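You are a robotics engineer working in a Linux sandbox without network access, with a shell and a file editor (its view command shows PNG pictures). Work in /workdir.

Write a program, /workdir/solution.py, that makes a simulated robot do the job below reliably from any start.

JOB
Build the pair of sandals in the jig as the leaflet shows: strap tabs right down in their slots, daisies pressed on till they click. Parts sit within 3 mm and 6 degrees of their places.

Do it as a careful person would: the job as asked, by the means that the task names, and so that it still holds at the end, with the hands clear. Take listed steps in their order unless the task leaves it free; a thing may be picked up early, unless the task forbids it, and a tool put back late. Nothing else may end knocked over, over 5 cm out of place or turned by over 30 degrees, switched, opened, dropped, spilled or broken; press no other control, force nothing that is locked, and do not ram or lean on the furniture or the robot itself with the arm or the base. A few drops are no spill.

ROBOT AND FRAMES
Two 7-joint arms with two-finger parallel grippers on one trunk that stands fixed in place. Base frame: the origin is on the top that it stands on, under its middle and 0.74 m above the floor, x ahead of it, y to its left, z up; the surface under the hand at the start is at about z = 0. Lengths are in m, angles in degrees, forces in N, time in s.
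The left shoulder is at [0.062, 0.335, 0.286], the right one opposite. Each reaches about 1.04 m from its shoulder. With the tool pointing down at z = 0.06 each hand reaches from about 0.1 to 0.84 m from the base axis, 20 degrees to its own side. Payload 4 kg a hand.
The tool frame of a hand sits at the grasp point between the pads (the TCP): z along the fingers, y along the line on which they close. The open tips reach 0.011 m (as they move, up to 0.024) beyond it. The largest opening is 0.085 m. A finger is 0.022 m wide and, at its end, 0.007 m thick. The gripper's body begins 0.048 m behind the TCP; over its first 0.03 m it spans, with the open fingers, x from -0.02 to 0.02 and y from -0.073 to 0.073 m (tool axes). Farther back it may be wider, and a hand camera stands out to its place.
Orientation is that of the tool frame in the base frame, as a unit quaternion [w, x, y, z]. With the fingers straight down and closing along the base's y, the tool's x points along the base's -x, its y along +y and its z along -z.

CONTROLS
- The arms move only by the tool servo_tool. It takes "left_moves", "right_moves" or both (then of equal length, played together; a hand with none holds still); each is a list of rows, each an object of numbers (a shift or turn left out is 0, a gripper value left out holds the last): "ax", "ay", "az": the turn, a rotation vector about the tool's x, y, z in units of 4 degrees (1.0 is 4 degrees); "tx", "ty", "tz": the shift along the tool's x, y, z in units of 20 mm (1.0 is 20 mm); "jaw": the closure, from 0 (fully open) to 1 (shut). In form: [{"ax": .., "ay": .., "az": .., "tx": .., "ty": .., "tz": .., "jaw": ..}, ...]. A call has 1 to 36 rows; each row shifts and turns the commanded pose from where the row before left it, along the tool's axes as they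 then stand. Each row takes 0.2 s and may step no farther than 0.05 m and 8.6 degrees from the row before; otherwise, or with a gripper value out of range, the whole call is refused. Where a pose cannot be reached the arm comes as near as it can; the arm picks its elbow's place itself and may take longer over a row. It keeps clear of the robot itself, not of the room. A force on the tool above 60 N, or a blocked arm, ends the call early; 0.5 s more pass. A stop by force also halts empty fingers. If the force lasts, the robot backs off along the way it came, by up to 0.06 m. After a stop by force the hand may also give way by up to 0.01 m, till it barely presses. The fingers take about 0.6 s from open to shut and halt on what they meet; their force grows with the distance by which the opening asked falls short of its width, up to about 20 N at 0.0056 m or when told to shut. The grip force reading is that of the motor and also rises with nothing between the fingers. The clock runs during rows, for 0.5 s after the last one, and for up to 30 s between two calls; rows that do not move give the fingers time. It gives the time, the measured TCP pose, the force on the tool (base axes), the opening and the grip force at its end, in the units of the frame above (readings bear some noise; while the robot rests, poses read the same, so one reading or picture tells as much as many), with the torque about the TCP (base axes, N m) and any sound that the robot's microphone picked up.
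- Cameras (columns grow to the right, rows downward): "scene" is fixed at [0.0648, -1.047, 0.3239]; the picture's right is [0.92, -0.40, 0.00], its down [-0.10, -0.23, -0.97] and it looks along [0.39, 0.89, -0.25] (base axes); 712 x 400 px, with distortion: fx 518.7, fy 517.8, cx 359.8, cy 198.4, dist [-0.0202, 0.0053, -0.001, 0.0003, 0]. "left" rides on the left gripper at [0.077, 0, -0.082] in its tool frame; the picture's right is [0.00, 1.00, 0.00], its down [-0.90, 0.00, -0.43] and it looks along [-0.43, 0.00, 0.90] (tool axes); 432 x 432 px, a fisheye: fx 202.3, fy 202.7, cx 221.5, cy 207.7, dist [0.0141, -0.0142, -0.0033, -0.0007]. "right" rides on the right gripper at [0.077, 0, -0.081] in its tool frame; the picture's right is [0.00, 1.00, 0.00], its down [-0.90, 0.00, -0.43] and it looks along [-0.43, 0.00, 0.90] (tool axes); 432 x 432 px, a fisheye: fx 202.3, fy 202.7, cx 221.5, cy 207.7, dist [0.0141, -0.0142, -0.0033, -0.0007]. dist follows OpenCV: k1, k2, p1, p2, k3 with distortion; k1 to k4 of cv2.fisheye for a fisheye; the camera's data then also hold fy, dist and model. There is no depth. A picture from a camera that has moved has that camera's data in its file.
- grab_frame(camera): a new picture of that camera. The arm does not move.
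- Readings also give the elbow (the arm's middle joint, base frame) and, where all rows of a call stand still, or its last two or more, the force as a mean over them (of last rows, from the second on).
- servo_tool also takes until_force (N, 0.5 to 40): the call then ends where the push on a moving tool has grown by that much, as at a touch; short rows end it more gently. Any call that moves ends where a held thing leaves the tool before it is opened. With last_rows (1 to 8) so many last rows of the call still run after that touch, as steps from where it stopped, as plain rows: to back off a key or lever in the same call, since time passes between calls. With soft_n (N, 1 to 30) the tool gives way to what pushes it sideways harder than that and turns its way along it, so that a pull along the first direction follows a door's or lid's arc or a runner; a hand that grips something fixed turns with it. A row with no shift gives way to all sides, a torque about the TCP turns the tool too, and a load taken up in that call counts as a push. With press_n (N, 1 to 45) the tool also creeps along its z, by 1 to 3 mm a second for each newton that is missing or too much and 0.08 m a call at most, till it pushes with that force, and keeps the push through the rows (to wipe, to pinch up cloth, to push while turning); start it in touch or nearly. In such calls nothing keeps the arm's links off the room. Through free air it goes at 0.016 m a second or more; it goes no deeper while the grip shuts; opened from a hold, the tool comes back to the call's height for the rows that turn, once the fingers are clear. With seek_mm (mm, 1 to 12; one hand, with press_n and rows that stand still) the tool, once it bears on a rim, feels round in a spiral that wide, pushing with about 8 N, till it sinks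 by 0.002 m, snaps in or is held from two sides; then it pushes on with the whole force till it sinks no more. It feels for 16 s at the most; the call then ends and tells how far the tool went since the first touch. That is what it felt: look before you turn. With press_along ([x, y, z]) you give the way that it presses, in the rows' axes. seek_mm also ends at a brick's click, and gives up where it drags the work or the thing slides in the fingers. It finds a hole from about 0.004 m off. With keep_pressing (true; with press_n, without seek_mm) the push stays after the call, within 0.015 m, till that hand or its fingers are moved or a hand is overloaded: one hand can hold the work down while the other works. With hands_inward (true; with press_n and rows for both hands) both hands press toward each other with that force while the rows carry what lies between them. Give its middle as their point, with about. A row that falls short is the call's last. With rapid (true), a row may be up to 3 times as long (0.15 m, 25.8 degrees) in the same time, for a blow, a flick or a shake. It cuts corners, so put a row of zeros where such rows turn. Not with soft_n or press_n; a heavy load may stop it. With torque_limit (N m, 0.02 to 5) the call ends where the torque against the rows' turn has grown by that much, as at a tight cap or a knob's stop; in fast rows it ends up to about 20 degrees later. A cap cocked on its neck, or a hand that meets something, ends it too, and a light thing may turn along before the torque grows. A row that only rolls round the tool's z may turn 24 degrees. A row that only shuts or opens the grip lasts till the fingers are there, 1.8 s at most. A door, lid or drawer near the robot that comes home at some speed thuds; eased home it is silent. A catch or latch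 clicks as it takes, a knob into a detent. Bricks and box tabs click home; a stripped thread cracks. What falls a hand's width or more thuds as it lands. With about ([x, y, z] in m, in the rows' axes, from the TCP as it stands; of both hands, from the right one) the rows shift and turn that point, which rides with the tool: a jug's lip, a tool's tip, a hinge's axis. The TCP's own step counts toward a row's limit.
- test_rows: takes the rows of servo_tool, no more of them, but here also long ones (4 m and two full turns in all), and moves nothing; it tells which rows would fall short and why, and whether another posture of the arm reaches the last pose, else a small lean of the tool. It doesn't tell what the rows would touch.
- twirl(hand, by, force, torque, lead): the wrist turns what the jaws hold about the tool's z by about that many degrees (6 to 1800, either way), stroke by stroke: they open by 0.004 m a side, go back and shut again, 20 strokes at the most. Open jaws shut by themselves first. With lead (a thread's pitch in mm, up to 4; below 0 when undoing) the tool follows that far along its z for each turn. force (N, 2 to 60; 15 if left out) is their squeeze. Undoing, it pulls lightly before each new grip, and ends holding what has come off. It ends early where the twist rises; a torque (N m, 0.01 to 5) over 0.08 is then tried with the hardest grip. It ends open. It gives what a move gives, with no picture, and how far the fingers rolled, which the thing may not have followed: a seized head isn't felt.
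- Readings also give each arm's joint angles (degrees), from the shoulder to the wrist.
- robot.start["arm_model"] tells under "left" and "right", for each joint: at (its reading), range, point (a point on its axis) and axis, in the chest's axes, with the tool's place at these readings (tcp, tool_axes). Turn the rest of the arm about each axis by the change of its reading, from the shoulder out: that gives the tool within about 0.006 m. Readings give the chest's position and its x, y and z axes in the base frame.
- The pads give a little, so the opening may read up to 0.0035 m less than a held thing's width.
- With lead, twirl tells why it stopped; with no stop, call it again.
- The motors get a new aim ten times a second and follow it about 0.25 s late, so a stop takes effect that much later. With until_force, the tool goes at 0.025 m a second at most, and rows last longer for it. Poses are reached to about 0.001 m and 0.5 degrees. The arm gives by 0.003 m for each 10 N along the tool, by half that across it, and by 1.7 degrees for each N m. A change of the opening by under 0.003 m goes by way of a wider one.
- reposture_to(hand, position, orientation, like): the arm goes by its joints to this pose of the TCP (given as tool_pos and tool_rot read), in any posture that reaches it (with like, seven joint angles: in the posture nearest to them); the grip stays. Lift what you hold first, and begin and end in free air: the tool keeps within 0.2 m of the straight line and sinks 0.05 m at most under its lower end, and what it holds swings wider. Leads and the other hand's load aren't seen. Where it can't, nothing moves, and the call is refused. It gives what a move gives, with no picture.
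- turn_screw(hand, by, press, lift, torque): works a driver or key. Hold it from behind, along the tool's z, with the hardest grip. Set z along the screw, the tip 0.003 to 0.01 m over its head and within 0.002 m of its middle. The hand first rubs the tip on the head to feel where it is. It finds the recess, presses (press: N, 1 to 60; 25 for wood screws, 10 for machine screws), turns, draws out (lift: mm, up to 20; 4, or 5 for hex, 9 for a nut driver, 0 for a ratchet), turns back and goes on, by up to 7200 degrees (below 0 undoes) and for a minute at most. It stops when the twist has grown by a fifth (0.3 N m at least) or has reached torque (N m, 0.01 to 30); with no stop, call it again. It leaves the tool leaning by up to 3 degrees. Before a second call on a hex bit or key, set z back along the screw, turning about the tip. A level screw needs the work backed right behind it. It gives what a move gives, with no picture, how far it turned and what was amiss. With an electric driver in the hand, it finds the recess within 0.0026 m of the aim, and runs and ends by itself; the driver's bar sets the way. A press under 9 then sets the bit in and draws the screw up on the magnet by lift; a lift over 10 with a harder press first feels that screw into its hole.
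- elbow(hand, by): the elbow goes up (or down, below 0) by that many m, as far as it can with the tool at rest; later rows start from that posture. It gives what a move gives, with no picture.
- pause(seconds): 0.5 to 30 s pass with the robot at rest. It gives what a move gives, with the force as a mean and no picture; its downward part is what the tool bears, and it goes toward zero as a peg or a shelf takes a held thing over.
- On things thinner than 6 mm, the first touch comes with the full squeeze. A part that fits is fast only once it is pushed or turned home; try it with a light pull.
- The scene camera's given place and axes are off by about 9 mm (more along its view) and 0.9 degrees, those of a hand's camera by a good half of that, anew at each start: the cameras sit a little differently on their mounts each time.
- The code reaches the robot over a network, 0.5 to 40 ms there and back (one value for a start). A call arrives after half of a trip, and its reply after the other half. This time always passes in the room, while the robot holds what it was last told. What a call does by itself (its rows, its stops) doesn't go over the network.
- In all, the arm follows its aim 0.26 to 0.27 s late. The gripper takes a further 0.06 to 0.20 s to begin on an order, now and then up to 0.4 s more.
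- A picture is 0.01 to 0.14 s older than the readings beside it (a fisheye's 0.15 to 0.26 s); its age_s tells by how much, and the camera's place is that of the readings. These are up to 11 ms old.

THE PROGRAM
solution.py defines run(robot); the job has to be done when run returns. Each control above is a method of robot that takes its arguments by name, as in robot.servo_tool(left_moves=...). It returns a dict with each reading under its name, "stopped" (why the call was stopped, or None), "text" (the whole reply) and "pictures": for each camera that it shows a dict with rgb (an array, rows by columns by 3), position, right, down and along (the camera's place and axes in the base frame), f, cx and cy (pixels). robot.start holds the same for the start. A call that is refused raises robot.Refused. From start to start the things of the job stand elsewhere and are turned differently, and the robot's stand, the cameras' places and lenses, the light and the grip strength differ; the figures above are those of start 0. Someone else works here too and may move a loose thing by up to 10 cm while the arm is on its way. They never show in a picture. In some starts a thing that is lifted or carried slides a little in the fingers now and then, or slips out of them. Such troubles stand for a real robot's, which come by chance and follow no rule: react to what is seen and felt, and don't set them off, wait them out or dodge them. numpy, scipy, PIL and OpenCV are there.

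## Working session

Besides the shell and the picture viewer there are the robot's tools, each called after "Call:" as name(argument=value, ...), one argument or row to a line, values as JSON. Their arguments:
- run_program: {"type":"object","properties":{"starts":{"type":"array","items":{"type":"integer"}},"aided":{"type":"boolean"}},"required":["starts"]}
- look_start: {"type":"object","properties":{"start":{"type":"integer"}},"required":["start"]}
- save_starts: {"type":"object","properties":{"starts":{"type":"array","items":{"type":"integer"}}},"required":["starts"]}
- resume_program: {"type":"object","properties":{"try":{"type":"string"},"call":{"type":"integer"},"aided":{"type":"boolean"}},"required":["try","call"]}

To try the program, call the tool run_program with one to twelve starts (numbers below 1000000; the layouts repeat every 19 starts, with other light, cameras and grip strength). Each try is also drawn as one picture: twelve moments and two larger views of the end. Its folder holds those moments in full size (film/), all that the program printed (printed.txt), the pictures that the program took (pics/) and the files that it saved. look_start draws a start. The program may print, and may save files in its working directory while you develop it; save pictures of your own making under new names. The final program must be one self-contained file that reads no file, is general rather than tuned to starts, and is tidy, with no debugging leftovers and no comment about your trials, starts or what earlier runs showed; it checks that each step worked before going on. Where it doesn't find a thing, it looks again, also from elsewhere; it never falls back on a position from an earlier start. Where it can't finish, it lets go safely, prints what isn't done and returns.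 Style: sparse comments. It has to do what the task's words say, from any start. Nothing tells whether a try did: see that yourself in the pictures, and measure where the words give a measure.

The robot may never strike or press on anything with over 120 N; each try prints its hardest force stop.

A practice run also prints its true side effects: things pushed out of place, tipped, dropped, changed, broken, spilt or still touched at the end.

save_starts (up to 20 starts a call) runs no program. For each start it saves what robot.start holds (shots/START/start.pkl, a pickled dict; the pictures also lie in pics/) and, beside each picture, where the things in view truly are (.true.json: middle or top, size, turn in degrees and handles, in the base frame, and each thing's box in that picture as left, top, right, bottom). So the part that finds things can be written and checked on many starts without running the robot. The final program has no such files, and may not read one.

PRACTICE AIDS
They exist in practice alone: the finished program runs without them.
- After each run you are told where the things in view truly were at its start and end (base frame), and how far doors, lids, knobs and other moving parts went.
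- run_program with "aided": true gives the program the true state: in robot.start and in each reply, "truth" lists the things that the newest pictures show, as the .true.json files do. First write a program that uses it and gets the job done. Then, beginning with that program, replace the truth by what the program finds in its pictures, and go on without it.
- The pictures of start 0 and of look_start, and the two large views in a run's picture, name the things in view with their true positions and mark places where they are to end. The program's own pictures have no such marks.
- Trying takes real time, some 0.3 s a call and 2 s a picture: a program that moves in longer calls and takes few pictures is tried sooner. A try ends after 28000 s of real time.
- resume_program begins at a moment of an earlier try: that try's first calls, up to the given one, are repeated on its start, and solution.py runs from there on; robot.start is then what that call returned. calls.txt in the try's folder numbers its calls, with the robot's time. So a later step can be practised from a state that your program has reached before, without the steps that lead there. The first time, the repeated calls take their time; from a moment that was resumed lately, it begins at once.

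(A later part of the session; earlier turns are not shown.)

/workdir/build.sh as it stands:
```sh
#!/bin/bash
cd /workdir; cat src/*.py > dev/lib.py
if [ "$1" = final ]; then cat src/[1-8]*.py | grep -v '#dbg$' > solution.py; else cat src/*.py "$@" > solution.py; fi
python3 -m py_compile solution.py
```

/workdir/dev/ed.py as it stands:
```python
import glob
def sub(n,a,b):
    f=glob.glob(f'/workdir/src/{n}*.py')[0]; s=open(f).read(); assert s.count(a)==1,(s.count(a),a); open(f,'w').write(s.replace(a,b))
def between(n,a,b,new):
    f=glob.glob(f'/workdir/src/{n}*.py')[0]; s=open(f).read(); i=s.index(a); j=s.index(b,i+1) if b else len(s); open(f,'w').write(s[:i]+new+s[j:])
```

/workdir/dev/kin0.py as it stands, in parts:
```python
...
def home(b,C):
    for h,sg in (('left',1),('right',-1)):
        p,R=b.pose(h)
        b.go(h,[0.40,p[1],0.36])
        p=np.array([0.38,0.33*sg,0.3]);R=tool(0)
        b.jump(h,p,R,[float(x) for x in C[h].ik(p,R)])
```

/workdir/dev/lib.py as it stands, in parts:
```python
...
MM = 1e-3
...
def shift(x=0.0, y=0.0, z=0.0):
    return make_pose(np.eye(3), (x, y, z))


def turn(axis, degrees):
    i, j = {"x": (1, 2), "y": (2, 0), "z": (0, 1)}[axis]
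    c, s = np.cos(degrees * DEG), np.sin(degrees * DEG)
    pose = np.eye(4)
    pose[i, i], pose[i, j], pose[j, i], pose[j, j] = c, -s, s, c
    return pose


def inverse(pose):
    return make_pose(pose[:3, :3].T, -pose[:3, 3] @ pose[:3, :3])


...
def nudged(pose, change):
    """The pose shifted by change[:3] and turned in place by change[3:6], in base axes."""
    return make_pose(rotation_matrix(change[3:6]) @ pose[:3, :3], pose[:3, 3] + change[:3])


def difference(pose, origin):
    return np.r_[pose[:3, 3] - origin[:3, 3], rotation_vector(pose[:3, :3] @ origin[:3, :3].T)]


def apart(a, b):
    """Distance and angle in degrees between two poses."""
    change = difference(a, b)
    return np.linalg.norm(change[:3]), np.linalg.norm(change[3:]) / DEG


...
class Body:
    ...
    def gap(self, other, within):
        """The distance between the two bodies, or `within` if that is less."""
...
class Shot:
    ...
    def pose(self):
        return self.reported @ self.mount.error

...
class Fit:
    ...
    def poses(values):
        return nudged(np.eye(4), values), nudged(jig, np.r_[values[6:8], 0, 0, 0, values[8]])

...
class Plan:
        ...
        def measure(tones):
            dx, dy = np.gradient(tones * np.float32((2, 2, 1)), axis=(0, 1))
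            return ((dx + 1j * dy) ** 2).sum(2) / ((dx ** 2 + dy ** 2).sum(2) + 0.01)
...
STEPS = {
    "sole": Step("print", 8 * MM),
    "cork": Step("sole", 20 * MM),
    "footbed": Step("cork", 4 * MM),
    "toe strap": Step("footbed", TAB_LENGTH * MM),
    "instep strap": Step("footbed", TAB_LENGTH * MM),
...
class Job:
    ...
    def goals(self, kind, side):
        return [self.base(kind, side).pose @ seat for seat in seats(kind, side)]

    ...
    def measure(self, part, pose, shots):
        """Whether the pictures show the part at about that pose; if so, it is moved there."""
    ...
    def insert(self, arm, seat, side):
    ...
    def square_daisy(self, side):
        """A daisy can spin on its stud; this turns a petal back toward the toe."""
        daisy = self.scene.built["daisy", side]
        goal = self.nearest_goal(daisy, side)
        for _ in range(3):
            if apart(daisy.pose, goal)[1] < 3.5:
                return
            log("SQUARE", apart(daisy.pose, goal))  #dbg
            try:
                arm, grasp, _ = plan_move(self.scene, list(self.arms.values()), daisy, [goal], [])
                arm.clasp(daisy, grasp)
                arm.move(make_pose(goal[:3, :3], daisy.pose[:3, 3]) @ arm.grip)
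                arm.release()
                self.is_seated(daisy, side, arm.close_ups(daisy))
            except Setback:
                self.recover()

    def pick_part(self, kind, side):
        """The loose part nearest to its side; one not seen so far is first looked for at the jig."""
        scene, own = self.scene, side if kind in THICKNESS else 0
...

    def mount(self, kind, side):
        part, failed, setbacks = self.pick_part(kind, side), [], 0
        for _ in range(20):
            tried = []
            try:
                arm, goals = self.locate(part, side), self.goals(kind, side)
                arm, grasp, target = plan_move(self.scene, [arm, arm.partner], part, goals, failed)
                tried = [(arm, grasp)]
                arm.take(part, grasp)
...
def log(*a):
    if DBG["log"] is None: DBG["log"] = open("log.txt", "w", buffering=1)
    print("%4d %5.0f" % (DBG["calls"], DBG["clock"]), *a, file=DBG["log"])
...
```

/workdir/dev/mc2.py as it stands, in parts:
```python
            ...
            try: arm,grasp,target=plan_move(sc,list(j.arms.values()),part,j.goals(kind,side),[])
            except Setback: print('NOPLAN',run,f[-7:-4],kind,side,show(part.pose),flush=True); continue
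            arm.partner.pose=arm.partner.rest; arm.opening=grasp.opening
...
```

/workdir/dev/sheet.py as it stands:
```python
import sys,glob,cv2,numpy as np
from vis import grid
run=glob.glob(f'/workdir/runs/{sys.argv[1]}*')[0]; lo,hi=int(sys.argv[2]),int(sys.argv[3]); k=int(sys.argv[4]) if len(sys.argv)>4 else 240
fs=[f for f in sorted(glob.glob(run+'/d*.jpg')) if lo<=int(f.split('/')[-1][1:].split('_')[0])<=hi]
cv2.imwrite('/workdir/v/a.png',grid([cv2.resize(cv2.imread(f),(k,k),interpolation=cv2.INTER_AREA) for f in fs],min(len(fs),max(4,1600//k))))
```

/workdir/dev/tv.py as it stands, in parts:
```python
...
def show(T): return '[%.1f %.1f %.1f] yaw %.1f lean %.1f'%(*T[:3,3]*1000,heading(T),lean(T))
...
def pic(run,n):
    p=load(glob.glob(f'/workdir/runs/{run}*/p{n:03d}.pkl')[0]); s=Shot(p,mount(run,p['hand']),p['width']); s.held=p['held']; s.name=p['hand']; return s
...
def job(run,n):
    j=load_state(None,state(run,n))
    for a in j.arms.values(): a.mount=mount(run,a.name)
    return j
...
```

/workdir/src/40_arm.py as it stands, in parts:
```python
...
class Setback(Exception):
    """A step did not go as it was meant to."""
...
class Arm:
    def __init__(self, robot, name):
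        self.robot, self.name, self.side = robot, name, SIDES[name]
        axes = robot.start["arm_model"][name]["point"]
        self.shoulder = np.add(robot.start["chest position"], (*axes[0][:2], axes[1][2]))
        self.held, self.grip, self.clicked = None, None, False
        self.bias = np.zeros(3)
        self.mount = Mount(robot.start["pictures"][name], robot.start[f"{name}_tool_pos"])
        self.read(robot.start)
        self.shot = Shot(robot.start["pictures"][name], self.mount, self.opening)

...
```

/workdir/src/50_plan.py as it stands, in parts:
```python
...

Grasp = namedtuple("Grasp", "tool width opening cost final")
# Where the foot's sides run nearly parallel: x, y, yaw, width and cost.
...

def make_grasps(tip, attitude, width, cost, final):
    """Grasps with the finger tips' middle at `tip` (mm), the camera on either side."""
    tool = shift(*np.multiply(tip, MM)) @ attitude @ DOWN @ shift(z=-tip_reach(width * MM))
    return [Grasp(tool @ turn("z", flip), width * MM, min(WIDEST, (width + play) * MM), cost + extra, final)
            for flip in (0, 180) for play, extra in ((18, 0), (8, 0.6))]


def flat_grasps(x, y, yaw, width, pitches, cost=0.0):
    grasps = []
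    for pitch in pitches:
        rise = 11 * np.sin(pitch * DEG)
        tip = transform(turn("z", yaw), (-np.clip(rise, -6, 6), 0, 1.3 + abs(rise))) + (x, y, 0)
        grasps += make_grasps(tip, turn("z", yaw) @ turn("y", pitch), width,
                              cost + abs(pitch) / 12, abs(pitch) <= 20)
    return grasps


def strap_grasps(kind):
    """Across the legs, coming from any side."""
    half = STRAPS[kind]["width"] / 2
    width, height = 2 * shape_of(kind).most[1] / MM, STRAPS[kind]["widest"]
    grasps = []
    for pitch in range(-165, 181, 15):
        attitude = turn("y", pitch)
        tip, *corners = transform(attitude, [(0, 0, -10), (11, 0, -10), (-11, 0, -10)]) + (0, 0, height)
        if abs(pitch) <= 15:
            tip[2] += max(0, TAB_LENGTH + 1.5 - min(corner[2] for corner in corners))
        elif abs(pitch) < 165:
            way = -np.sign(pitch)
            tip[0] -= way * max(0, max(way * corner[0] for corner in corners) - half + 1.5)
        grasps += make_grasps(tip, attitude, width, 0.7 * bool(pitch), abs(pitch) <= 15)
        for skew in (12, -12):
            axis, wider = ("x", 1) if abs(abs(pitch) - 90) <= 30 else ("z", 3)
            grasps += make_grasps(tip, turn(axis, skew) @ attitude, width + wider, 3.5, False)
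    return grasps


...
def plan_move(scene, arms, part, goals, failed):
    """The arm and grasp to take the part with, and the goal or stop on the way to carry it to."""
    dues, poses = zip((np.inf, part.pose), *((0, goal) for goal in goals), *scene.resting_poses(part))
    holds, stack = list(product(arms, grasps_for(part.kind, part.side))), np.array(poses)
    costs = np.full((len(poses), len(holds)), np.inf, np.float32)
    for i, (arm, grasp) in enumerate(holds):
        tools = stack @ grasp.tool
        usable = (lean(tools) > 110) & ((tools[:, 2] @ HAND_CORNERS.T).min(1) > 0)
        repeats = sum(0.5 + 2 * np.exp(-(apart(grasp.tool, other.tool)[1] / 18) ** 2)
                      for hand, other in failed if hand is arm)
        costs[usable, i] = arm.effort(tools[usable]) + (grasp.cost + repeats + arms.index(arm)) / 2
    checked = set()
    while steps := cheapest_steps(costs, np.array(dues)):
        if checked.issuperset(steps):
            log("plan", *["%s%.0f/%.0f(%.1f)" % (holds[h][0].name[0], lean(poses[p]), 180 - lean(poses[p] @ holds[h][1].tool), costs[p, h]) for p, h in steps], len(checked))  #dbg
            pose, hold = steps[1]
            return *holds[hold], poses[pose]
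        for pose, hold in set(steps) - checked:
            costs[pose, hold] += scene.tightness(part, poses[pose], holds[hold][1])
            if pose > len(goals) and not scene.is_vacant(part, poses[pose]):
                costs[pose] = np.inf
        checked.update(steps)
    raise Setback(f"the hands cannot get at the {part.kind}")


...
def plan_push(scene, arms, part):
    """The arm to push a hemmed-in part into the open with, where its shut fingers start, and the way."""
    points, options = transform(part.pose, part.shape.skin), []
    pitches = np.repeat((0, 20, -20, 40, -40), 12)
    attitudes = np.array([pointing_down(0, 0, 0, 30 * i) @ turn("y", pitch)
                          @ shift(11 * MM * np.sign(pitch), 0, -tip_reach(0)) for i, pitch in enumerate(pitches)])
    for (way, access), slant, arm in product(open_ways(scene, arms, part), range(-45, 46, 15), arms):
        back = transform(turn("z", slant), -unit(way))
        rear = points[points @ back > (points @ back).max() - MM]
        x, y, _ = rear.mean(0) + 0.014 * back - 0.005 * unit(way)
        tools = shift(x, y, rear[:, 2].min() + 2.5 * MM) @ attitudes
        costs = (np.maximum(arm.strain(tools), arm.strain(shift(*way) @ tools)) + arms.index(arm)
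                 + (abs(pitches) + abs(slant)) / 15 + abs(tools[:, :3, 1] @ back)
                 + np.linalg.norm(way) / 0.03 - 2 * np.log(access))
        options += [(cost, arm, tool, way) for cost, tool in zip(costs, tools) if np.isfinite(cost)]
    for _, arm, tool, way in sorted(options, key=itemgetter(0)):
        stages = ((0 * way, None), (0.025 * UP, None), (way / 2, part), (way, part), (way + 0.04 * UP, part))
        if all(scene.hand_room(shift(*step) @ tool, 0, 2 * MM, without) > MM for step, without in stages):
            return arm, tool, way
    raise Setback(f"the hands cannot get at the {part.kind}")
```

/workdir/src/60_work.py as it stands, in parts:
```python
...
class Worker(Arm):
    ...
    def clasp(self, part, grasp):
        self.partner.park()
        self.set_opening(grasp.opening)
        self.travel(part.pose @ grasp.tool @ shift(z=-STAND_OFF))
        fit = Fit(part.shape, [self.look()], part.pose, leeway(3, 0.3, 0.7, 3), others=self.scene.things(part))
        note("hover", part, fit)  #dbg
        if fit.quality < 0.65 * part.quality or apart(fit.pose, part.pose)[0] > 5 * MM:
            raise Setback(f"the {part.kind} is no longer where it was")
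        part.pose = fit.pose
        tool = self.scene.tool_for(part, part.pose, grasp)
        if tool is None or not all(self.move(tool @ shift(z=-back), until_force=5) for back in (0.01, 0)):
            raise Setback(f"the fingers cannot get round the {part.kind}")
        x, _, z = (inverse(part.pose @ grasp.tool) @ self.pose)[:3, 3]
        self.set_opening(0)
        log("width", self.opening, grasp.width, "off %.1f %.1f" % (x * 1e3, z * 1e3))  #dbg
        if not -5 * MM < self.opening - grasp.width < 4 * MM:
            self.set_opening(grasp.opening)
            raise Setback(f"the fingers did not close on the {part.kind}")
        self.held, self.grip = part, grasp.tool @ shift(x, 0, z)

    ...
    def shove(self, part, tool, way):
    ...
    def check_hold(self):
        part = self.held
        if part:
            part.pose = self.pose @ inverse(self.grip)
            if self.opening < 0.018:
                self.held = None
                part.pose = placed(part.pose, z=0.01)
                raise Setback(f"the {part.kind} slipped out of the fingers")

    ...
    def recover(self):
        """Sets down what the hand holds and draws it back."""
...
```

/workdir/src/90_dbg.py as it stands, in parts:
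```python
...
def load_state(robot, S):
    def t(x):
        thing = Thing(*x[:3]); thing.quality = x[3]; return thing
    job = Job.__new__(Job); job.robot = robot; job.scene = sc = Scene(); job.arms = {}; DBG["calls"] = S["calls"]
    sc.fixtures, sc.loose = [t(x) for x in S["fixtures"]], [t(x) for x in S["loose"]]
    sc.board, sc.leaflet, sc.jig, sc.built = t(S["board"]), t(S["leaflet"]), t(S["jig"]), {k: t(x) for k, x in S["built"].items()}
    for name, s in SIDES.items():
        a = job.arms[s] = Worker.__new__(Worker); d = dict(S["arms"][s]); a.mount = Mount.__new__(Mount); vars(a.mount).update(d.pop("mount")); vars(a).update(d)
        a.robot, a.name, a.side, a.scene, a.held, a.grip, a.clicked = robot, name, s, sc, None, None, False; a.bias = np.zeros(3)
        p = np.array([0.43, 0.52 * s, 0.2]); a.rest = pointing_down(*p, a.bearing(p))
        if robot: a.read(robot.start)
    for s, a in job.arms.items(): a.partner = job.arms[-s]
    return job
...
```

```bash
cd /workdir && python3 - <<'EOF'
import sys;sys.path.insert(0,'dev')
from ed import *
sub('50','Grasp = namedtuple("Grasp", "tool width opening cost final")','# Only a firm grasp will do for pressing a part home.\nGrasp = namedtuple("Grasp", "tool width opening cost firm")')
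sub('50','def make_grasps(tip, attitude, width, cost, final):','def make_grasps(tip, attitude, width, cost, firm=True):')
sub('50','cost + extra, final)','cost + extra, firm)')
sub('50','''        grasps += make_grasps(tip, turn("z", yaw) @ turn("y", pitch), width,
                              cost + abs(pitch) / 12, abs(pitch) <= 20)''','''        grasps += make_grasps(tip, turn("z", yaw) @ turn("y", pitch), width, cost + abs(pitch) / 12)''')
sub('50','0.7 * bool(pitch), abs(pitch) <= 15)','0.7 * bool(pitch))')
sub('50','width + wider, 3.5, False)','width + wider, 3.5)')
sub('50','''        repeats = sum(''','''        usable[1:1 + len(goals)] &= grasp.firm
        repeats = sum(''')
sub('50','''        checked.update(steps)
    raise Setback(f"the hands cannot get at the {part.kind}")''','''        checked.update(steps)
    raise HemmedIn(f"the hands cannot get at the {part.kind}")''')
sub('50','''            return arm, tool, way
    raise Setback(f"the hands cannot get at the {part.kind}")''','''            return arm, tool, way
    raise Setback(f"the {part.kind} cannot be pushed free")''')
sub('50','''def make_grasps(''','''class HemmedIn(Setback):
    """No grasp of a part is free."""


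def make_grasps(''')
sub('60','''            if self.opening < 0.018:''','''            if self.opening < min(0.018, self.width - 8 * MM) or "left the tool" in self.reply["text"]:''')
sub('60','''        self.held, self.grip = part, grasp.tool @ shift(x, 0, z)''','''        self.held, self.grip, self.width = part, grasp.tool @ shift(x, 0, z), grasp.width''')
sub('40','self.held, self.grip, self.clicked = None, None, False','self.held, self.grip, self.width, self.clicked = None, None, 0.0, False')
sub('70','''                self.recover()
                if isinstance(setback, Disarray):''','''                self.recover()
                if isinstance(setback, HemmedIn):
                    self.push_free(part, arm)
                if isinstance(setback, Disarray):''')
sub('70','''    def mount(self, kind, side):''','''    def push_free(self, part, arm):
        with suppress(Setback):
            arm, tool, way = plan_push(self.scene, [arm, arm.partner], part)
            log("PUSH", arm.name, show(tool), way * 1e3)  #dbg
            arm.shove(part, tool, way)

    def mount(self, kind, side):''')
EOF
sed -i "s/except Setback: print('NOPLAN',run,f\[-7:-4\],kind,side,show(part.pose),flush=True); continue/except Setback:\n                t=time.time()\n                try: a,tool,way=plan_push(sc,list(j.arms.values()),part); r=(a.name,show(tool),way*1e3)\n                except Setback: r='NOPUSH'\n                print('NOPLAN',run,f[-7:-4],kind,side,show(part.pose),r,'%.0fs'%(time.time()-t),flush=True); continue/" dev/mc2.py
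./build.sh; cat > /tmp/t.py <<'EOF'
import sys;sys.path.insert(0,'/workdir/dev')
from tv import *
j=job('023_start107',410); sc=j.scene; part=j.pick_part('instep strap',1); arms=list(j.arms.values())
shots=[pic('023_start107',n) for n in (446,449)]
print(j.measure(part,shift(.31,-.245,.01),shots))
t=time.time(); arm,g,target=plan_move(sc,arms,part,j.goals('instep strap',1),[]); print(g.width,show(part.pose@g.tool),show(target),time.time()-t)
t=time.time(); arm,tool,way=plan_push(sc,arms,part); print(arm.name,show(tool),way*1e3,time.time()-t)
j=job('023_start100',200); sc=j.scene; arms=list(j.arms.values())
for side,y,yaw in product((1,-1),(1,-1),(0,180)):
    part=j.pick_part('footbed',side); p0=part.pose
    for d in np.arange(.14,.17,.001):
        part.pose=sc.jig.pose@shift(0,y*d)@turn('z',yaw-4*side)
        if sc.jig.gap(part,.01)>.001: break
    try: plan_move(sc,arms,part,j.goals('footbed',side),[])
    except HemmedIn:
        t=time.time(); arm,tool,way=plan_push(sc,arms,part); print(show(part.pose),arm.name,show(tool),way*1e3,time.time()-t)
    part.pose=p0
EOF
python3 /tmp/t.py; grep -h "left the tool" runs/*/log.txt | cut -c1-200 | sed 's/.* w /w /' | sort | uniq -c
```

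```text
locate instep strap [337.7 -250.3 19.5] yaw -13.6 lean 90.2 d [ 27.7  -5.3   9.5 -10.4 -89.3 -10.6] q 0.73
True
plan r90/25(3.0) r90/25(3.1) r90/45(1.4) r0/45(0.9) 260
0.004 [297.1 -268.3 41.3] yaw 149.5 lean 155.2 [394.6 89.1 19.0] yaw 0.0 lean 90.0 2.8755440711975098
right [360.5 -223.3 39.1] yaw 0.0 lean 180.0 [-34.64 -20.     0.  ] 1.459228754043579
plan l0/0(0.3) l0/0(0.2) 2
[339.2 -6.8 9.2] yaw 176.2 lean 0.0 left [234.1 -22.7 35.7] yaw 0.0 lean 180.0 [34.64 20.    0.  ] 0.9735190868377686
[340.2 -312.8 9.2] yaw -3.8 lean 0.0 right [445.4 -296.9 35.7] yaw 0.0 lean 180.0 [-34.64 -20.     0.  ] 0.4526529312133789
plan r0/0(0.8) r0/0(1.5) 2
[339.2 -6.8 9.2] yaw 4.2 lean 0.0 left [447.5 -17.3 35.7] yaw 0.0 lean 180.0 [-34.64  20.     0.  ] 1.0170011520385742
plan l0/0(0.4) l0/0(1.8) 4
plan r0/10(1.4) r0/10(0.9) 2
[340.2 -312.8 9.2] yaw -175.8 lean 0.0 right [453.6 -290.5 35.7] yaw 0.0 lean 180.0 [-34.64 -20.     0.  ] 0.475433349609375
      1 w 0.0 STOP stopped in row 2 (left hand): the held thing left the tool; the commanded pose is 
      1 w 0.0 stopped in row 10: the held thing left the tool
      2 w 0.0 stopped in row 14: the held thing left the tool
      2 w 0.0 stopped in row 5: the held thing left the tool
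      1 w 0.0 stopped in row 7: the held thing left the tool
      1 w 0.0 stopped in row 8: the held thing left the tool
      1 w 0.0 stopped in row 9: the held thing left the tool
      1 w 0.1 stopped in row 15: the held thing left the tool
      3 w 0.1 stopped in row 8: the held thing left the tool
      1 w 0.2 heard: thud stopped in row 19: the held thing left the tool
      1 w 0.2 stopped in row 5: the held thing left the tool
      1 w 0.3 stopped in row 5: the held thing left the tool
```

```bash
cd /workdir && cat > dev/chaos.py <<'EOF'

# practice only: opens the fingers on the way to the jig, to exercise the recovery
CH = dict(armed=None, done=set(), rng=None, kinds=list(STEPS))
_follow, _insert = Arm.follow, Job.insert
def insert(self, arm, seat, side):
    if CH["rng"] is None: CH["rng"] = np.random.default_rng(int(abs(arm.mount.error[0, 3]) * 1e9))
    key = (arm.held.kind, side)
    if key not in CH["done"] and key[0] in CH["kinds"]:
        CH["done"].add(key); CH["armed"] = 1 if CH["rng"].random() < 0.85 else 2
    try: return _insert(self, arm, seat, side)
    finally: CH["armed"] = None
def follow(self, poses, opening=None, still=2, **options):
    if CH["armed"] and self.held and poses and not options:
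        CH["armed"] -= 1
        if CH["armed"] == 0:
            P = [self.pose] + poses
            fine = [(i, nudged(a, difference(b, a) * s)) for i, (a, b) in enumerate(zip(P, P[1:])) for s in (0.25, 0.5, 0.75, 1)]
            near = [f for f in fine if apart(f[1], P[-1])[0] < 0.14] + [fine[-1]] * 2
            i, pose = near[CH["rng"].integers(len(near))]
            _follow(self, poses[:i] + [pose]); log("DROP", self.held.kind, show(self.pose @ inverse(self.grip)))
            _follow(self, [], self.opening + 0.008); _follow(self, [], 0)
            return False
    return _follow(self, poses, opening, still, **options)
Arm.follow, Job.insert = follow, insert
EOF
sed -i 's/a.bias = np.zeros(3)/a.bias = np.zeros(3); a.width = 0/; s/        if robot: a.read(robot.start)/        if robot: a.read(robot.start); a.look()/' src/90_dbg.py
./build.sh dev/chaos.py
```

```text
(no output)
```

Call:
run_program(
  starts=[114,116,117,118,126,127,128],
)

```text
start 114: the program ran to its end; ended at 2736 s after 1248 calls; force stops 0; side effects: none; picture: runs/025_start114/film.png
truly, at the start (base frame, m): sandal jig middle [0.286, -0.11, 0.019], turned -90.0 degrees; left rubber sole middle [0.28, 0.228, 0.023], turned 98.0 degrees; left cork platform middle [0.294, 0.074, 0.017], turned -90.0 degrees; left footbed middle [0.28, 0.338, 0.014], turned -91.0 degrees; toe strap middle [0.521, 0.297, 0.026], turned 75.0 degrees; instep strap middle [0.541, 0.153, 0.031], turned 75.0 degrees; right rubber sole middle [0.294, -0.294, 0.023], turned -90.0 degrees; right cork platform middle [0.303, -0.553, 0.017], turned -99.0 degrees; right footbed middle [0.223, -0.402, 0.014], turned -89.0 degrees; toe strap middle [0.455, -0.378, 0.035], turned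 142.0 degrees; instep strap middle [0.525, -0.489, 0.01], turned 110.0 degrees; daisy middle [0.456, 0.169, 0.014], turned 64.0 degrees; daisy middle [0.447, -0.056, 0.014], turned -49.0 degrees; sandal leaflet middle [0.594, -0.11, 0.133], turned -90.0 degrees; sandal board middle [0.324, -0.11, 0.013], turned -90.0 degrees
truly, at the end (base frame, m): sandal jig middle [0.286, -0.11, 0.019], turned -90.0 degrees; left rubber sole middle [0.289, -0.054, 0.035], turned -90.0 degrees; left cork platform middle [0.289, -0.054, 0.037], turned -90.0 degrees; left footbed middle [0.28, 0.338, 0.014], turned -91.0 degrees; toe strap middle [0.521, 0.297, 0.026], turned 75.0 degrees; instep strap middle [0.541, 0.153, 0.031], turned 75.0 degrees; right rubber sole middle [0.289, -0.164, 0.035], turned -90.0 degrees; right cork platform middle [0.301, -0.097, 0.049], turned -84.0 degrees; right footbed middle [0.223, -0.402, 0.014], turned -89.0 degrees; toe strap middle [0.456, -0.378, 0.035], turned 142.0 degrees; instep strap middle [0.525, -0.489, 0.01], turned 110.0 degrees; daisy middle [0.447, -0.056, 0.014], turned -49.0 degrees
Stopped: the cork is not to be found. Not done: right cork, left footbed, right footbed, left toe strap, right toe strap, left instep strap, right instep strap, left daisy, right daisy.

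start 116: the program ran to its end; ended at 1670 s after 1029 calls; force stops 0; side effects: none; picture: runs/025_start116/film.png
truly, at the start (base frame, m): sandal jig middle [0.286, -0.11, 0.019], turned -90.0 degrees; left rubber sole middle [0.294, 0.179, 0.023], turned -90.0 degrees; left cork platform middle [0.294, 0.074, 0.017], turned -90.0 degrees; left footbed middle [0.27, 0.333, 0.014], turned 109.0 degrees; toe strap middle [0.511, 0.262, 0.026], turned 78.0 degrees; instep strap middle [0.459, 0.11, 0.042], turned -90.0 degrees; right rubber sole middle [0.294, -0.294, 0.023], turned -90.0 degrees; right cork platform middle [0.388, -0.57, 0.016], turned -73.0 degrees; right footbed middle [0.224, -0.398, 0.014], turned 89.0 degrees; toe strap middle [0.511, -0.369, 0.03], turned -136.0 degrees; instep strap middle [0.366, -0.432, 0.04], turned 161.0 degrees; daisy middle [0.461, -0.043, 0.014], turned 140.0 degrees; daisy middle [0.426, -0.324, 0.014], turned 89.0 degrees; sandal leaflet middle [0.594, -0.11, 0.133], turned -90.0 degrees; sandal board middle [0.324, -0.11, 0.013], turned -90.0 degrees
truly, at the end (base frame, m): sandal jig middle [0.286, -0.11, 0.019], turned -90.0 degrees; left rubber sole middle [0.29, -0.054, 0.035], turned -91.0 degrees; left cork platform middle [0.29, -0.054, 0.037], turned -91.0 degrees; left footbed middle [0.29, -0.054, 0.05], turned -91.0 degrees; toe strap middle [0.33, -0.055, 0.066], turned 89.0 degrees; instep strap middle [0.278, -0.049, 0.071], turned -91.0 degrees; right rubber sole middle [0.29, -0.165, 0.035], turned -90.0 degrees; right cork platform middle [0.29, -0.165, 0.037], turned -90.0 degrees; right footbed middle [0.29, -0.165, 0.05], turned -90.0 degrees; toe strap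 middle [0.331, -0.166, 0.066], turned -90.0 degrees; instep strap middle [0.278, -0.17, 0.071], turned -90.0 degrees; daisy middle [0.33, -0.055, 0.092], turned 139.0 degrees; daisy middle [0.331, -0.166, 0.092], turned 178.0 degrees
Both sandals are built.

start 117: the program ran to its end; ended at 2071 s after 1199 calls; force stops 0; side effects: none; picture: runs/025_start117/film.png
truly, at the start (base frame, m): sandal jig middle [0.336, -0.06, 0.019], turned -90.0 degrees; left rubber sole middle [0.344, 0.229, 0.023], turned -90.0 degrees; left cork platform middle [0.344, 0.124, 0.017], turned -90.0 degrees; left footbed middle [0.352, 0.414, 0.012], turned -28.0 degrees; toe strap middle [0.508, 0.395, 0.03], turned 86.0 degrees; instep strap middle [0.488, 0.202, 0.04], turned -130.0 degrees; right rubber sole middle [0.344, -0.244, 0.023], turned -90.0 degrees; right cork platform middle [0.394, -0.519, 0.016], turned -26.0 degrees; right footbed middle [0.248, -0.408, 0.014], turned -3.0 degrees; toe strap middle [0.496, -0.198, 0.035], turned 132.0 degrees; instep strap middle [0.572, -0.428, 0.01], turned -91.0 degrees; daisy middle [0.579, 0.248, 0.005], turned -158.0 degrees; daisy middle [0.683, -0.388, 0.005], turned -159.0 degrees; sandal leaflet middle [0.647, -0.033, 0.133], turned -90.0 degrees; sandal board middle [0.374, -0.06, 0.013], turned -90.0 degrees
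truly, at the end (base frame, m): sandal jig middle [0.336, -0.06, 0.019], turned -90.0 degrees; left rubber sole middle [0.339, -0.004, 0.035], turned -89.0 degrees; left cork platform middle [0.339, -0.004, 0.037], turned -89.0 degrees; left footbed middle [0.339, -0.004, 0.05], turned -89.0 degrees; toe strap middle [0.379, -0.002, 0.066], turned 91.0 degrees; instep strap middle [0.327, 0.001, 0.071], turned -89.0 degrees; right rubber sole middle [0.34, -0.116, 0.035], turned -90.0 degrees; right cork platform middle [0.34, -0.116, 0.037], turned -90.0 degrees; right footbed middle [0.34, -0.116, 0.05], turned -90.0 degrees; toe strap middle [0.381, -0.117, 0.066], turned -90.0 degrees; instep strap middle [0.328, -0.121, 0.071], turned 90.0 degrees; daisy middle [0.379, -0.002, 0.092], turned 136.0 degrees; daisy middle [0.483, -0.198, 0.014], turned 175.0 degrees
Stopped: the hands cannot get at the daisy. Not done: right daisy.

start 118: the program ran to its end; ended at 3224 s after 1762 calls; force stops 0; side effects: none; picture: runs/025_start118/film.png
truly, at the start (base frame, m): sandal jig middle [0.336, -0.01, 0.019], turned -90.0 degrees; left rubber sole middle [0.344, 0.279, 0.023], turned -90.0 degrees; left cork platform middle [0.344, 0.174, 0.017], turned -90.0 degrees; left footbed middle [0.369, 0.474, 0.011], turned -32.0 degrees; toe strap middle [0.66, 0.343, 0.014], turned -71.0 degrees; instep strap middle [0.474, 0.197, 0.04], turned -82.0 degrees; right rubber sole middle [0.344, -0.194, 0.023], turned -90.0 degrees; right cork platform middle [0.258, -0.439, 0.017], turned -117.0 degrees; right footbed middle [0.344, -0.299, 0.014], turned -90.0 degrees; toe strap middle [0.509, -0.23, 0.037], turned -90.0 degrees; instep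 strap middle [0.567, -0.409, 0.031], turned -164.0 degrees; daisy middle [0.608, 0.248, 0.005], turned 0.0 degrees; daisy middle [0.407, -0.387, 0.014], turned -68.0 degrees; sandal leaflet middle [0.644, -0.01, 0.133], turned -90.0 degrees; sandal board middle [0.374, -0.01, 0.013], turned -90.0 degrees
truly, at the end (base frame, m): sandal jig middle [0.336, -0.01, 0.019], turned -90.0 degrees; left rubber sole middle [0.329, 0.095, 0.06], turned 9.0 degrees; left cork platform middle [0.328, 0.099, 0.059], turned 10.0 degrees; left footbed middle [0.333, 0.148, 0.038], turned 101.0 degrees; toe strap middle [0.334, 0.189, 0.035], turned 90.0 degrees; instep strap middle [0.413, 0.269, 0.04], turned -90.0 degrees; right rubber sole middle [0.34, -0.066, 0.035], turned -90.0 degrees; right cork platform middle [0.34, -0.066, 0.037], turned -91.0 degrees; right footbed middle [0.34, -0.066, 0.05], turned -91.0 degrees; toe strap middle [0.381, -0.066, 0.066], turned 89.0 degrees; instep strap middle [0.567, -0.409, 0.031], turned -164.0 degrees; daisy middle [0.608, 0.248, 0.005], turned 0.0 degrees; daisy middle [0.407, -0.387, 0.014], turned -68.0 degrees
Stopped: the footbed is not to be found. Not done: left footbed, left toe strap, left instep strap, right instep strap, left daisy, right daisy.

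start 126: the program ran to its end; ended at 3788 s after 2109 calls; force stops 0; side effects: none; picture: runs/025_start126/film.png
truly, at the start (base frame, m): sandal jig middle [0.241, -0.097, 0.019], turned 88.0 degrees; left rubber sole middle [0.294, 0.179, 0.023], turned -90.0 degrees; left cork platform middle [0.294, 0.074, 0.017], turned -90.0 degrees; left footbed middle [0.267, 0.377, 0.011], turned 147.0 degrees; toe strap middle [0.551, 0.246, 0.014], turned 140.0 degrees; instep strap middle [0.459, 0.11, 0.042], turned -90.0 degrees; right rubber sole middle [0.294, -0.294, 0.023], turned -90.0 degrees; right cork platform middle [0.405, -0.537, 0.017], turned 100.0 degrees; right footbed middle [0.294, -0.399, 0.014], turned -90.0 degrees; toe strap middle [0.459, -0.33, 0.037], turned -90.0 degrees; instep strap middle [0.549, -0.452, 0.031], turned 48.0 degrees; daisy middle [0.553, 0.141, 0.005], turned 27.0 degrees; daisy middle [0.423, 0.013, 0.014], turned 96.0 degrees; sandal leaflet middle [0.594, -0.11, 0.133], turned -90.0 degrees; sandal board middle [0.324, -0.11, 0.013], turned -90.0 degrees
truly, at the end (base frame, m): sandal jig middle [0.241, -0.097, 0.019], turned 88.0 degrees; left rubber sole middle [0.236, -0.152, 0.035], turned 88.0 degrees; left cork platform middle [0.235, -0.153, 0.037], turned 88.0 degrees; left footbed middle [0.235, -0.153, 0.05], turned 88.0 degrees; toe strap middle [0.2, -0.038, 0.066], turned -93.0 degrees; instep strap middle [0.252, -0.037, 0.071], turned -94.0 degrees; right rubber sole middle [0.24, -0.041, 0.035], turned 87.0 degrees; right cork platform middle [0.24, -0.041, 0.037], turned 87.0 degrees; right footbed middle [0.24, -0.041, 0.05], turned 87.0 degrees; toe strap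 middle [0.195, -0.152, 0.066], turned -92.0 degrees; instep strap middle [0.248, -0.158, 0.071], turned 88.0 degrees; daisy middle [0.553, 0.141, 0.005], turned 27.0 degrees; daisy middle [0.188, -0.091, 0.027], turned -85.0 degrees
Stopped: the daisy is not to be found. Not done: left daisy, right daisy.

start 127: the program ran to its end; ended at 1282 s after 599 calls; force stops 0; side effects: none; picture: runs/025_start127/film.png
truly, at the start (base frame, m): sandal jig middle [0.294, -0.149, 0.019], turned -1.0 degrees; left rubber sole middle [0.344, 0.129, 0.023], turned -90.0 degrees; left cork platform middle [0.344, 0.024, 0.017], turned -90.0 degrees; left footbed middle [0.347, 0.315, 0.012], turned 7.0 degrees; toe strap middle [0.518, 0.152, 0.03], turned 12.0 degrees; instep strap middle [0.509, 0.06, 0.042], turned -90.0 degrees; right rubber sole middle [0.344, -0.344, 0.023], turned -90.0 degrees; right cork platform middle [0.255, -0.567, 0.017], turned 81.0 degrees; right footbed middle [0.344, -0.449, 0.014], turned -90.0 degrees; toe strap middle [0.509, -0.38, 0.037], turned -90.0 degrees; instep strap middle [0.475, -0.57, 0.04], turned 87.0 degrees; daisy middle [0.623, 0.147, 0.005], turned -63.0 degrees; daisy middle [0.576, -0.47, 0.005], turned 18.0 degrees; sandal leaflet middle [0.648, -0.186, 0.133], turned -91.0 degrees; sandal board middle [0.374, -0.16, 0.013], turned -90.0 degrees
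truly, at the end (base frame, m): sandal jig middle [0.292, -0.149, 0.019], turned -1.0 degrees; left rubber sole middle [0.236, -0.145, 0.035], turned -1.0 degrees; left cork platform middle [0.236, -0.145, 0.037], turned -1.0 degrees; left footbed middle [0.294, -0.214, 0.042], turned -15.0 degrees; toe strap middle [0.518, 0.152, 0.03], turned 12.0 degrees; instep strap middle [0.509, 0.06, 0.042], turned -90.0 degrees; right rubber sole middle [0.349, -0.147, 0.035], turned -1.0 degrees; right cork platform middle [0.349, -0.148, 0.037], turned -1.0 degrees; right footbed middle [0.344, -0.449, 0.014], turned -90.0 degrees; toe strap middle [0.509, -0.38, 0.037], turned -90.0 degrees; instep strap middle [0.475, -0.57, 0.04], turned 87.0 degrees; daisy middle [0.623, 0.147, 0.005], turned -63.0 degrees; daisy middle [0.576, -0.47, 0.005], turned 18.0 degrees; sandal leaflet middle [0.648, -0.186, 0.133], turned -91.0 degrees; sandal board middle [0.374, -0.16, 0.013], turned -90.0 degrees
Stopped: the hands cannot get at the footbed. Not done: left footbed, right footbed, left toe strap, right toe strap, left instep strap, right instep strap, left daisy, right daisy.

start 128: the program ran to its end; ended at 1643 s after 1023 calls; force stops 0; side effects: none; picture: runs/025_start128/film.png
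truly, at the start (base frame, m): sandal jig middle [0.336, -0.16, 0.019], turned -90.0 degrees; left rubber sole middle [0.344, 0.129, 0.023], turned -90.0 degrees; left cork platform middle [0.344, 0.024, 0.017], turned -90.0 degrees; left footbed middle [0.39, 0.325, 0.011], turned 140.0 degrees; toe strap middle [0.573, 0.129, 0.026], turned -140.0 degrees; instep strap middle [0.473, 0.046, 0.04], turned 67.0 degrees; right rubber sole middle [0.344, -0.344, 0.023], turned -90.0 degrees; right cork platform middle [0.289, -0.629, 0.016], turned -2.0 degrees; right footbed middle [0.344, -0.449, 0.014], turned -90.0 degrees; toe strap middle [0.509, -0.38, 0.037], turned -90.0 degrees; instep strap middle [0.602, -0.477, 0.031], turned -170.0 degrees; daisy middle [0.671, 0.178, 0.005], turned 114.0 degrees; daisy middle [0.598, -0.415, 0.005], turned -41.0 degrees; sandal leaflet middle [0.644, -0.16, 0.133], turned -90.0 degrees; sandal board middle [0.374, -0.16, 0.013], turned -90.0 degrees
truly, at the end (base frame, m): sandal jig middle [0.336, -0.16, 0.019], turned -90.0 degrees; left rubber sole middle [0.339, -0.105, 0.035], turned -89.0 degrees; left cork platform middle [0.339, -0.105, 0.037], turned -89.0 degrees; left footbed middle [0.339, -0.105, 0.05], turned -89.0 degrees; toe strap middle [0.379, -0.104, 0.066], turned -89.0 degrees; instep strap middle [0.327, -0.1, 0.071], turned -89.0 degrees; right rubber sole middle [0.34, -0.216, 0.035], turned -90.0 degrees; right cork platform middle [0.34, -0.216, 0.037], turned -90.0 degrees; right footbed middle [0.34, -0.216, 0.05], turned -90.0 degrees; toe strap middle [0.38, -0.216, 0.066], turned -90.0 degrees; instep strap middle [0.329, -0.22, 0.071], turned 90.0 degrees; daisy middle [0.379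, -0.104, 0.092], turned -179.0 degrees; daisy middle [0.49, -0.24, 0.014], turned 98.0 degrees; sandal board middle [0.374, -0.16, 0.013], turned -90.0 degrees; sandal leaflet middle [0.644, -0.16, 0.133], turned -90.0 degrees
Stopped: the hands cannot get at the daisy. Not done: right daisy.
```

```bash
cd /workdir
cat > E <<'EOF'
#!/bin/bash
# E RUN [from to]: events without moves
awk -v a=${2:-0} -v b=${3:-99999} '$1>=a && $1<=b && $3!="."' /workdir/runs/$1*/log.txt | sed -E 's/ d \[[^]]*\]//; s/np.float64//g' | cut -c1-${W:-150}
EOF
chmod +x E; for r in 114 116 117 118 126 127 128; do echo "== $r"; ./E 025_start$r | awk '/=====/{if(k)print k, "calls",$1-c, s; k=$4" "$5" "$6; c=$1; s=""} /SETBACK|PUSH|RETRY|UNSEAT|JIG/{t=$3=="SETBACK"?$(NF-2)"_"$(NF-1):$3; if(t!="of_the")s=s" "t} END{print k,"from",c,s}'; done
```

```text
== 114
sole 1  calls 58 
sole -1  calls 64 
cork 1  calls 56 
cork -1  from 224  to_be to_be to_be to_be to_be to_be to_be to_be to_be
== 116
sole 1  calls 64 
sole -1  calls 60 
cork 1  calls 58 
cork -1  calls 60 
footbed 1  calls 56 
footbed -1  calls 111  round_the
toe strap 1 calls 54 
toe strap -1 calls 63 
instep strap 1 calls 131 
instep strap -1 calls 90 
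daisy 1  calls 162  round_the
daisy -1  from 955 
== 117
sole 1  calls 64 
sole -1  calls 54 
cork 1  calls 67 
cork -1  calls 83 
footbed 1  calls 305  to_be at_the PUSH
footbed -1  calls 61 
toe strap 1 calls 117 
toe strap -1 calls 78 
instep strap 1 calls 96 
instep strap -1 calls 76 
daisy 1  calls 55 
daisy -1  from 1102  at_the at_the at_the at_the at_the at_the at_the at_the at_the
== 118
sole 1  calls 65 
sole -1  calls 62 
cork 1  calls 65 
cork -1  calls 60 
footbed 1  calls 64 
footbed -1  calls 63 
toe strap 1 calls 114 
toe strap -1 calls 101  the_toe
instep strap 1 calls 175  RETRY RETRY RETRY RETRY RETRY where_it UNSEATED
toe strap 1 calls 150  RETRY RETRY RETRY RETRY RETRY RETRY RETRY RETRY not_go UNSEATED
footbed 1  from 965  RETRY RETRY RETRY RETRY RETRY it_was to_be to_be to_be to_be to_be to_be to_be to_be to_be
== 126
sole 1  calls 58 
sole -1  calls 58 
cork 1  calls 67 
cork -1  calls 262  to_be
footbed 1  calls 56 
footbed -1  calls 65 
toe strap 1 calls 131  the_toe
toe strap -1 calls 94  the_toe
instep strap 1 calls 90 
instep strap -1 calls 111  the_instep
daisy 1  from 1038  to_be to_be to_be to_be to_be to_be to_be to_be to_be
== 127
sole 1  calls 82 
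sole -1  calls 89 
cork 1  calls 65 
cork -1  calls 60 
footbed 1  from 342  on_the at_the PUSH at_the PUSH at_the PUSH on_the at_the PUSH on_the on_the at_the
== 128
sole 1  calls 64 
sole -1  calls 54 
cork 1  calls 90  round_the
cork -1  calls 65 
footbed 1  calls 57 
footbed -1  calls 65 
toe strap 1 calls 78 
toe strap -1 calls 116 
instep strap 1 calls 90 
instep strap -1 calls 125  no_clear
daisy 1  calls 60 
daisy -1  from 910  at_the at_the at_the at_the at_the at_the at_the at_the at_the
```

```bash
cd /workdir && ./E 025_start118 640 830; python3 dev/sheet.py 025_start118 660 810 200
```

```text
 640  1064 seated rise 0.1 toe strap [380.7 -66.3 40.3] yaw -0.5 lean 0.0 q 0.84
 640  1064 ===== instep strap 1
 646  1070 locate instep strap [474.5 196.5 9.1] yaw -172.0 lean 0.3 q 0.83
 646  1070 plan l0/0(0.0) l0/0(0.0) 2
 650  1076 hover instep strap [474.4 196.7 9.1] yaw -171.6 lean 0.2 q 0.81
 653  1083 width 0.0529 0.05221342614461812 off -0.9 -0.1
 655  1085 grip [-0.2  0.1 -0.4  0.1 -0.2  0.2] q 0.86
 658  1088 grip [ 0.2 -0.   0.   0.1  0.2  0. ] q 0.83
 658  1088 base footbed [338.3 46.2 45.1] yaw 0.5 lean 0.0 q 0.69
 660  1089 DROP instep strap [326.5 51.1 66.5] yaw -179.6 lean 0.2
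 662  1093 SETBACK the instep strap slipped out of the fingers
 669  1099 locate instep strap [322.1 45.8 13.4] yaw -178.2 lean 6.3 q 0.20
 669  1099 sightings [('[326.6 51.3 40.4] yaw 0.4 lean 0.5', '0.80'), ('[297.5 25.7 15.7] yaw 25.6 lean 27.3', '0.41')]
 675  1112 locate instep strap [324.1 50.2 44.9] yaw -0.3 lean 3.2 q 0.81
 675  1112 plan l3/3(0.3) l0/0(0.3) 2
 679  1118 hover instep strap [324.4 50.7 44.8] yaw -0.6 lean 3.3 q 0.81
 682  1124 width 0.0527 0.05221342614461812 off 1.0 -0.2
 684  1126 grip [-0.2 -0.1  0.1  0.5 -0.3 -0.5] q 0.84
 687  1127 grip [-0.  -0.  -0.   0.1 -0.1 -0. ] q 0.87
 687  1127 base footbed [334.9 46.2 45.2] yaw -0.1 lean 0.0 q 0.37
 690  1129 grip [-0.1 -0.   0.1  0.1 -0.1  0. ] q 0.87
 690  1129 base footbed [334.5 47.5 45.2] yaw -0.8 lean 0.0 q 0.48
 694  1132 grip [ 0.2  0.   0.  -0.1  0.2 -0.1] q 0.82
 696  1136    at [ 1.  -0.1 19.3  0.3 -0.3 -0.1] [0.2 0.9 4.4]
 696  1136    at [ 1.  -0.1 19.3  0.3 -0.3 -0.1] [0.2 0.9 4.4]
 697  1137    at [ 0.4 -1.  18.1  0.  -0.4  0. ] [ 2.1 -0.1  1.7]
 698  1139 RETRY
 701  1140 grip [ 0.  -0.1 -0.1  0.2 -0.  -0.1] q 0.82
 701  1140 base footbed [333.0 46.7 45.2] yaw -0.6 lean 0.0 q 0.39
 704  1141 grip [-0.2  0.1 -0.1 -0.1 -0.4  0.1] q 0.83
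 704  1141 base footbed [334.3 47.2 45.2] yaw -0.6 lean 0.0 q 0.50
 708  1145 grip [ 0.2 -0.   0.1  0.   0.5  0.1] q 0.79
 710  1149    at [-0.1 -0.7  4.8 -0.2  0.1 -0.4] [0.1 0.4 5. ]
 711  1150    at [-0.  -0.9  4.7 -0.2  0.2 -0.4] [-0.9  2.1 12.3]
 712  1152    at [-0.1 -0.9  4.8 -0.3  0.2 -0.4] [ 0.  -0.1  3. ]
 713  1154 RETRY
 716  1155 grip [-0.1 -0.  -0.   0.1 -0.1  0. ] q 0.81
 716  1155 base footbed [331.7 45.9 45.2] yaw -0.9 lean 0.0 q 0.42
 719  1157 grip [-0.1 -0.   0.   0.1 -0.1 -0. ] q 0.78
 719  1157 base footbed [333.1 46.2 45.2] yaw -0.8 lean 0.0 q 0.30
 722  1158 grip [-0.   0.1  0.  -0.1 -0.   0.1] q 0.81
 722  1158 base footbed [334.2 45.5 45.2] yaw -0.5 lean 0.0 q 0.48
 726  1162 grip [-0.1  0.1  0.1 -0.1 -0.1 -0.1] q 0.76
 728  1166    at [ 0.5 -0.4 18.1  0.1 -0.2 -0. ] [0.9 0.4 4.8]
 728  1166    at [ 0.5 -0.4 18.1  0.1 -0.2 -0. ] [0.9 0.4 4.8]
 729  1167    at [-0.5  0.4 17.4  0.1 -0.2 -0.1] [1.  0.1 0.4]
 730  1168 RETRY
 733  1170 grip [ 0.3 -0.1 -0.1  0.1  0.3 -0. ] q 0.82
 733  1170 base footbed [331.9 45.7 45.2] yaw -0.6 lean 0.0 q 0.41
 736  1171 grip [-0.1  0.   0.  -0.1 -0.   0.1] q 0.80
 736  1171 base footbed [332.9 45.9 45.2] yaw -0.4 lean 0.0 q 0.30
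 739  1173 grip [-0.1  0.  -0.   0.  -0.1  0. ] q 0.80
 739  1173 base footbed [334.1 45.4 45.2] yaw -0.7 lean 0.0 q 0.45
 743  1176 grip [ 0.2  0.   0.  -0.1  0.1 -0. ] q 0.79
 745  1180    at [-0.  -0.4  5.2 -0.3  0.1  0.1] [0.9 0.4 4.8]
 746  1182    at [ 0.2 -0.7  5.1 -0.3  0.2  0.1] [-1.4  2.2 13.8]
 747  1183    at [-0.6 -0.1  5.2 -0.3  0.2  0.1] [ 0.9 -1.   0.5]
 748  1185 RETRY
 751  1187 grip [-0.2  0.  -0.1 -0.  -0.2 -0. ] q 0.85
 751  1187 base footbed [331.8 45.9 45.2] yaw -0.5 lean 0.0 q 0.37
 754  1188 grip [-0.2 -0.1  0.   0.2 -0.2  0. ] q 0.83
 754  1188 base footbed [333.4 46.2 45.2] yaw -0.9 lean 0.0 q 0.39
 757  1190 grip [-0.   0.1  0.1 -0.1  0.1  0. ] q 0.81
 757  1190 base footbed [334.7 45.5 45.2] yaw -0.7 lean 0.0 q 0.46
 761  1193 grip [ 0.3  0.  -0.1 -0.1  0.2 -0.1] q 0.79
 763  1197    at [-0.3 -0.5  5.1  0.1  0.  -0.2] [0.1 1.  5.3]
 764  1198    at [-0.1 -0.7  5.   0.  -0.1 -0.2] [ 0.1  1.2 10.8]
 766  1201    at [-0.  -0.3  5.2 -0.1 -0.1 -0.2] [ 0.  -0.3  0.5]
 767  1203 RETRY
 770  1204 grip [-0.1 -0.  -0.1 -0.  -0.2  0.1] q 0.85
 770  1204 base footbed [333.2 46.0 45.2] yaw -0.8 lean 0.0 q 0.37
 773  1206 grip [-0.1 -0.   0.1  0.   0.  -0.1] q 0.83
 773  1206 base footbed [333.6 45.8 45.2] yaw -0.8 lean 0.0 q 0.31
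 776  1208 grip [-0.   0.  -0.  -0.  -0.1  0. ] q 0.82
 776  1208 base footbed [334.8 45.4 45.2] yaw -0.4 lean 0.0 q 0.43
 776  1208 SETBACK the footbed is no longer where it was
 779  1210 grip [ 0.1 -0.1 -0.   0.1  0.   0.1] q 0.87
 799  1238 seated rise 2.7 toe strap [375.7 45.9 42.9] yaw -0.8 lean 0.1 q 0.84
 805  1243 seated rise 3.0 toe strap [375.4 46.0 43.2] yaw -1.1 lean 0.1 q 0.77
 815  1260 seated rise 3.2 toe strap [375.7 45.9 43.4] yaw -1.0 lean 0.1 q 0.84
 815  1260 UNSEATED toe strap 1
 815  1260 ===== toe strap 1
 821  1264 locate toe strap [374.3 45.5 43.2] yaw -0.7 lean 3.2 q 0.84
 821  1264 plan l3/3(0.0) l0/0(0.0) 2
 825  1271 hover toe strap [374.6 45.4 43.2] yaw -0.4 lean 3.0 q 0.86
 828  1278 width 0.064 0.0632633431797068 off -0.0 -0.2
 830  1279 grip [ 0.7 -0.1 -0.3  0.6 -0.3  0.2] q 0.73
```

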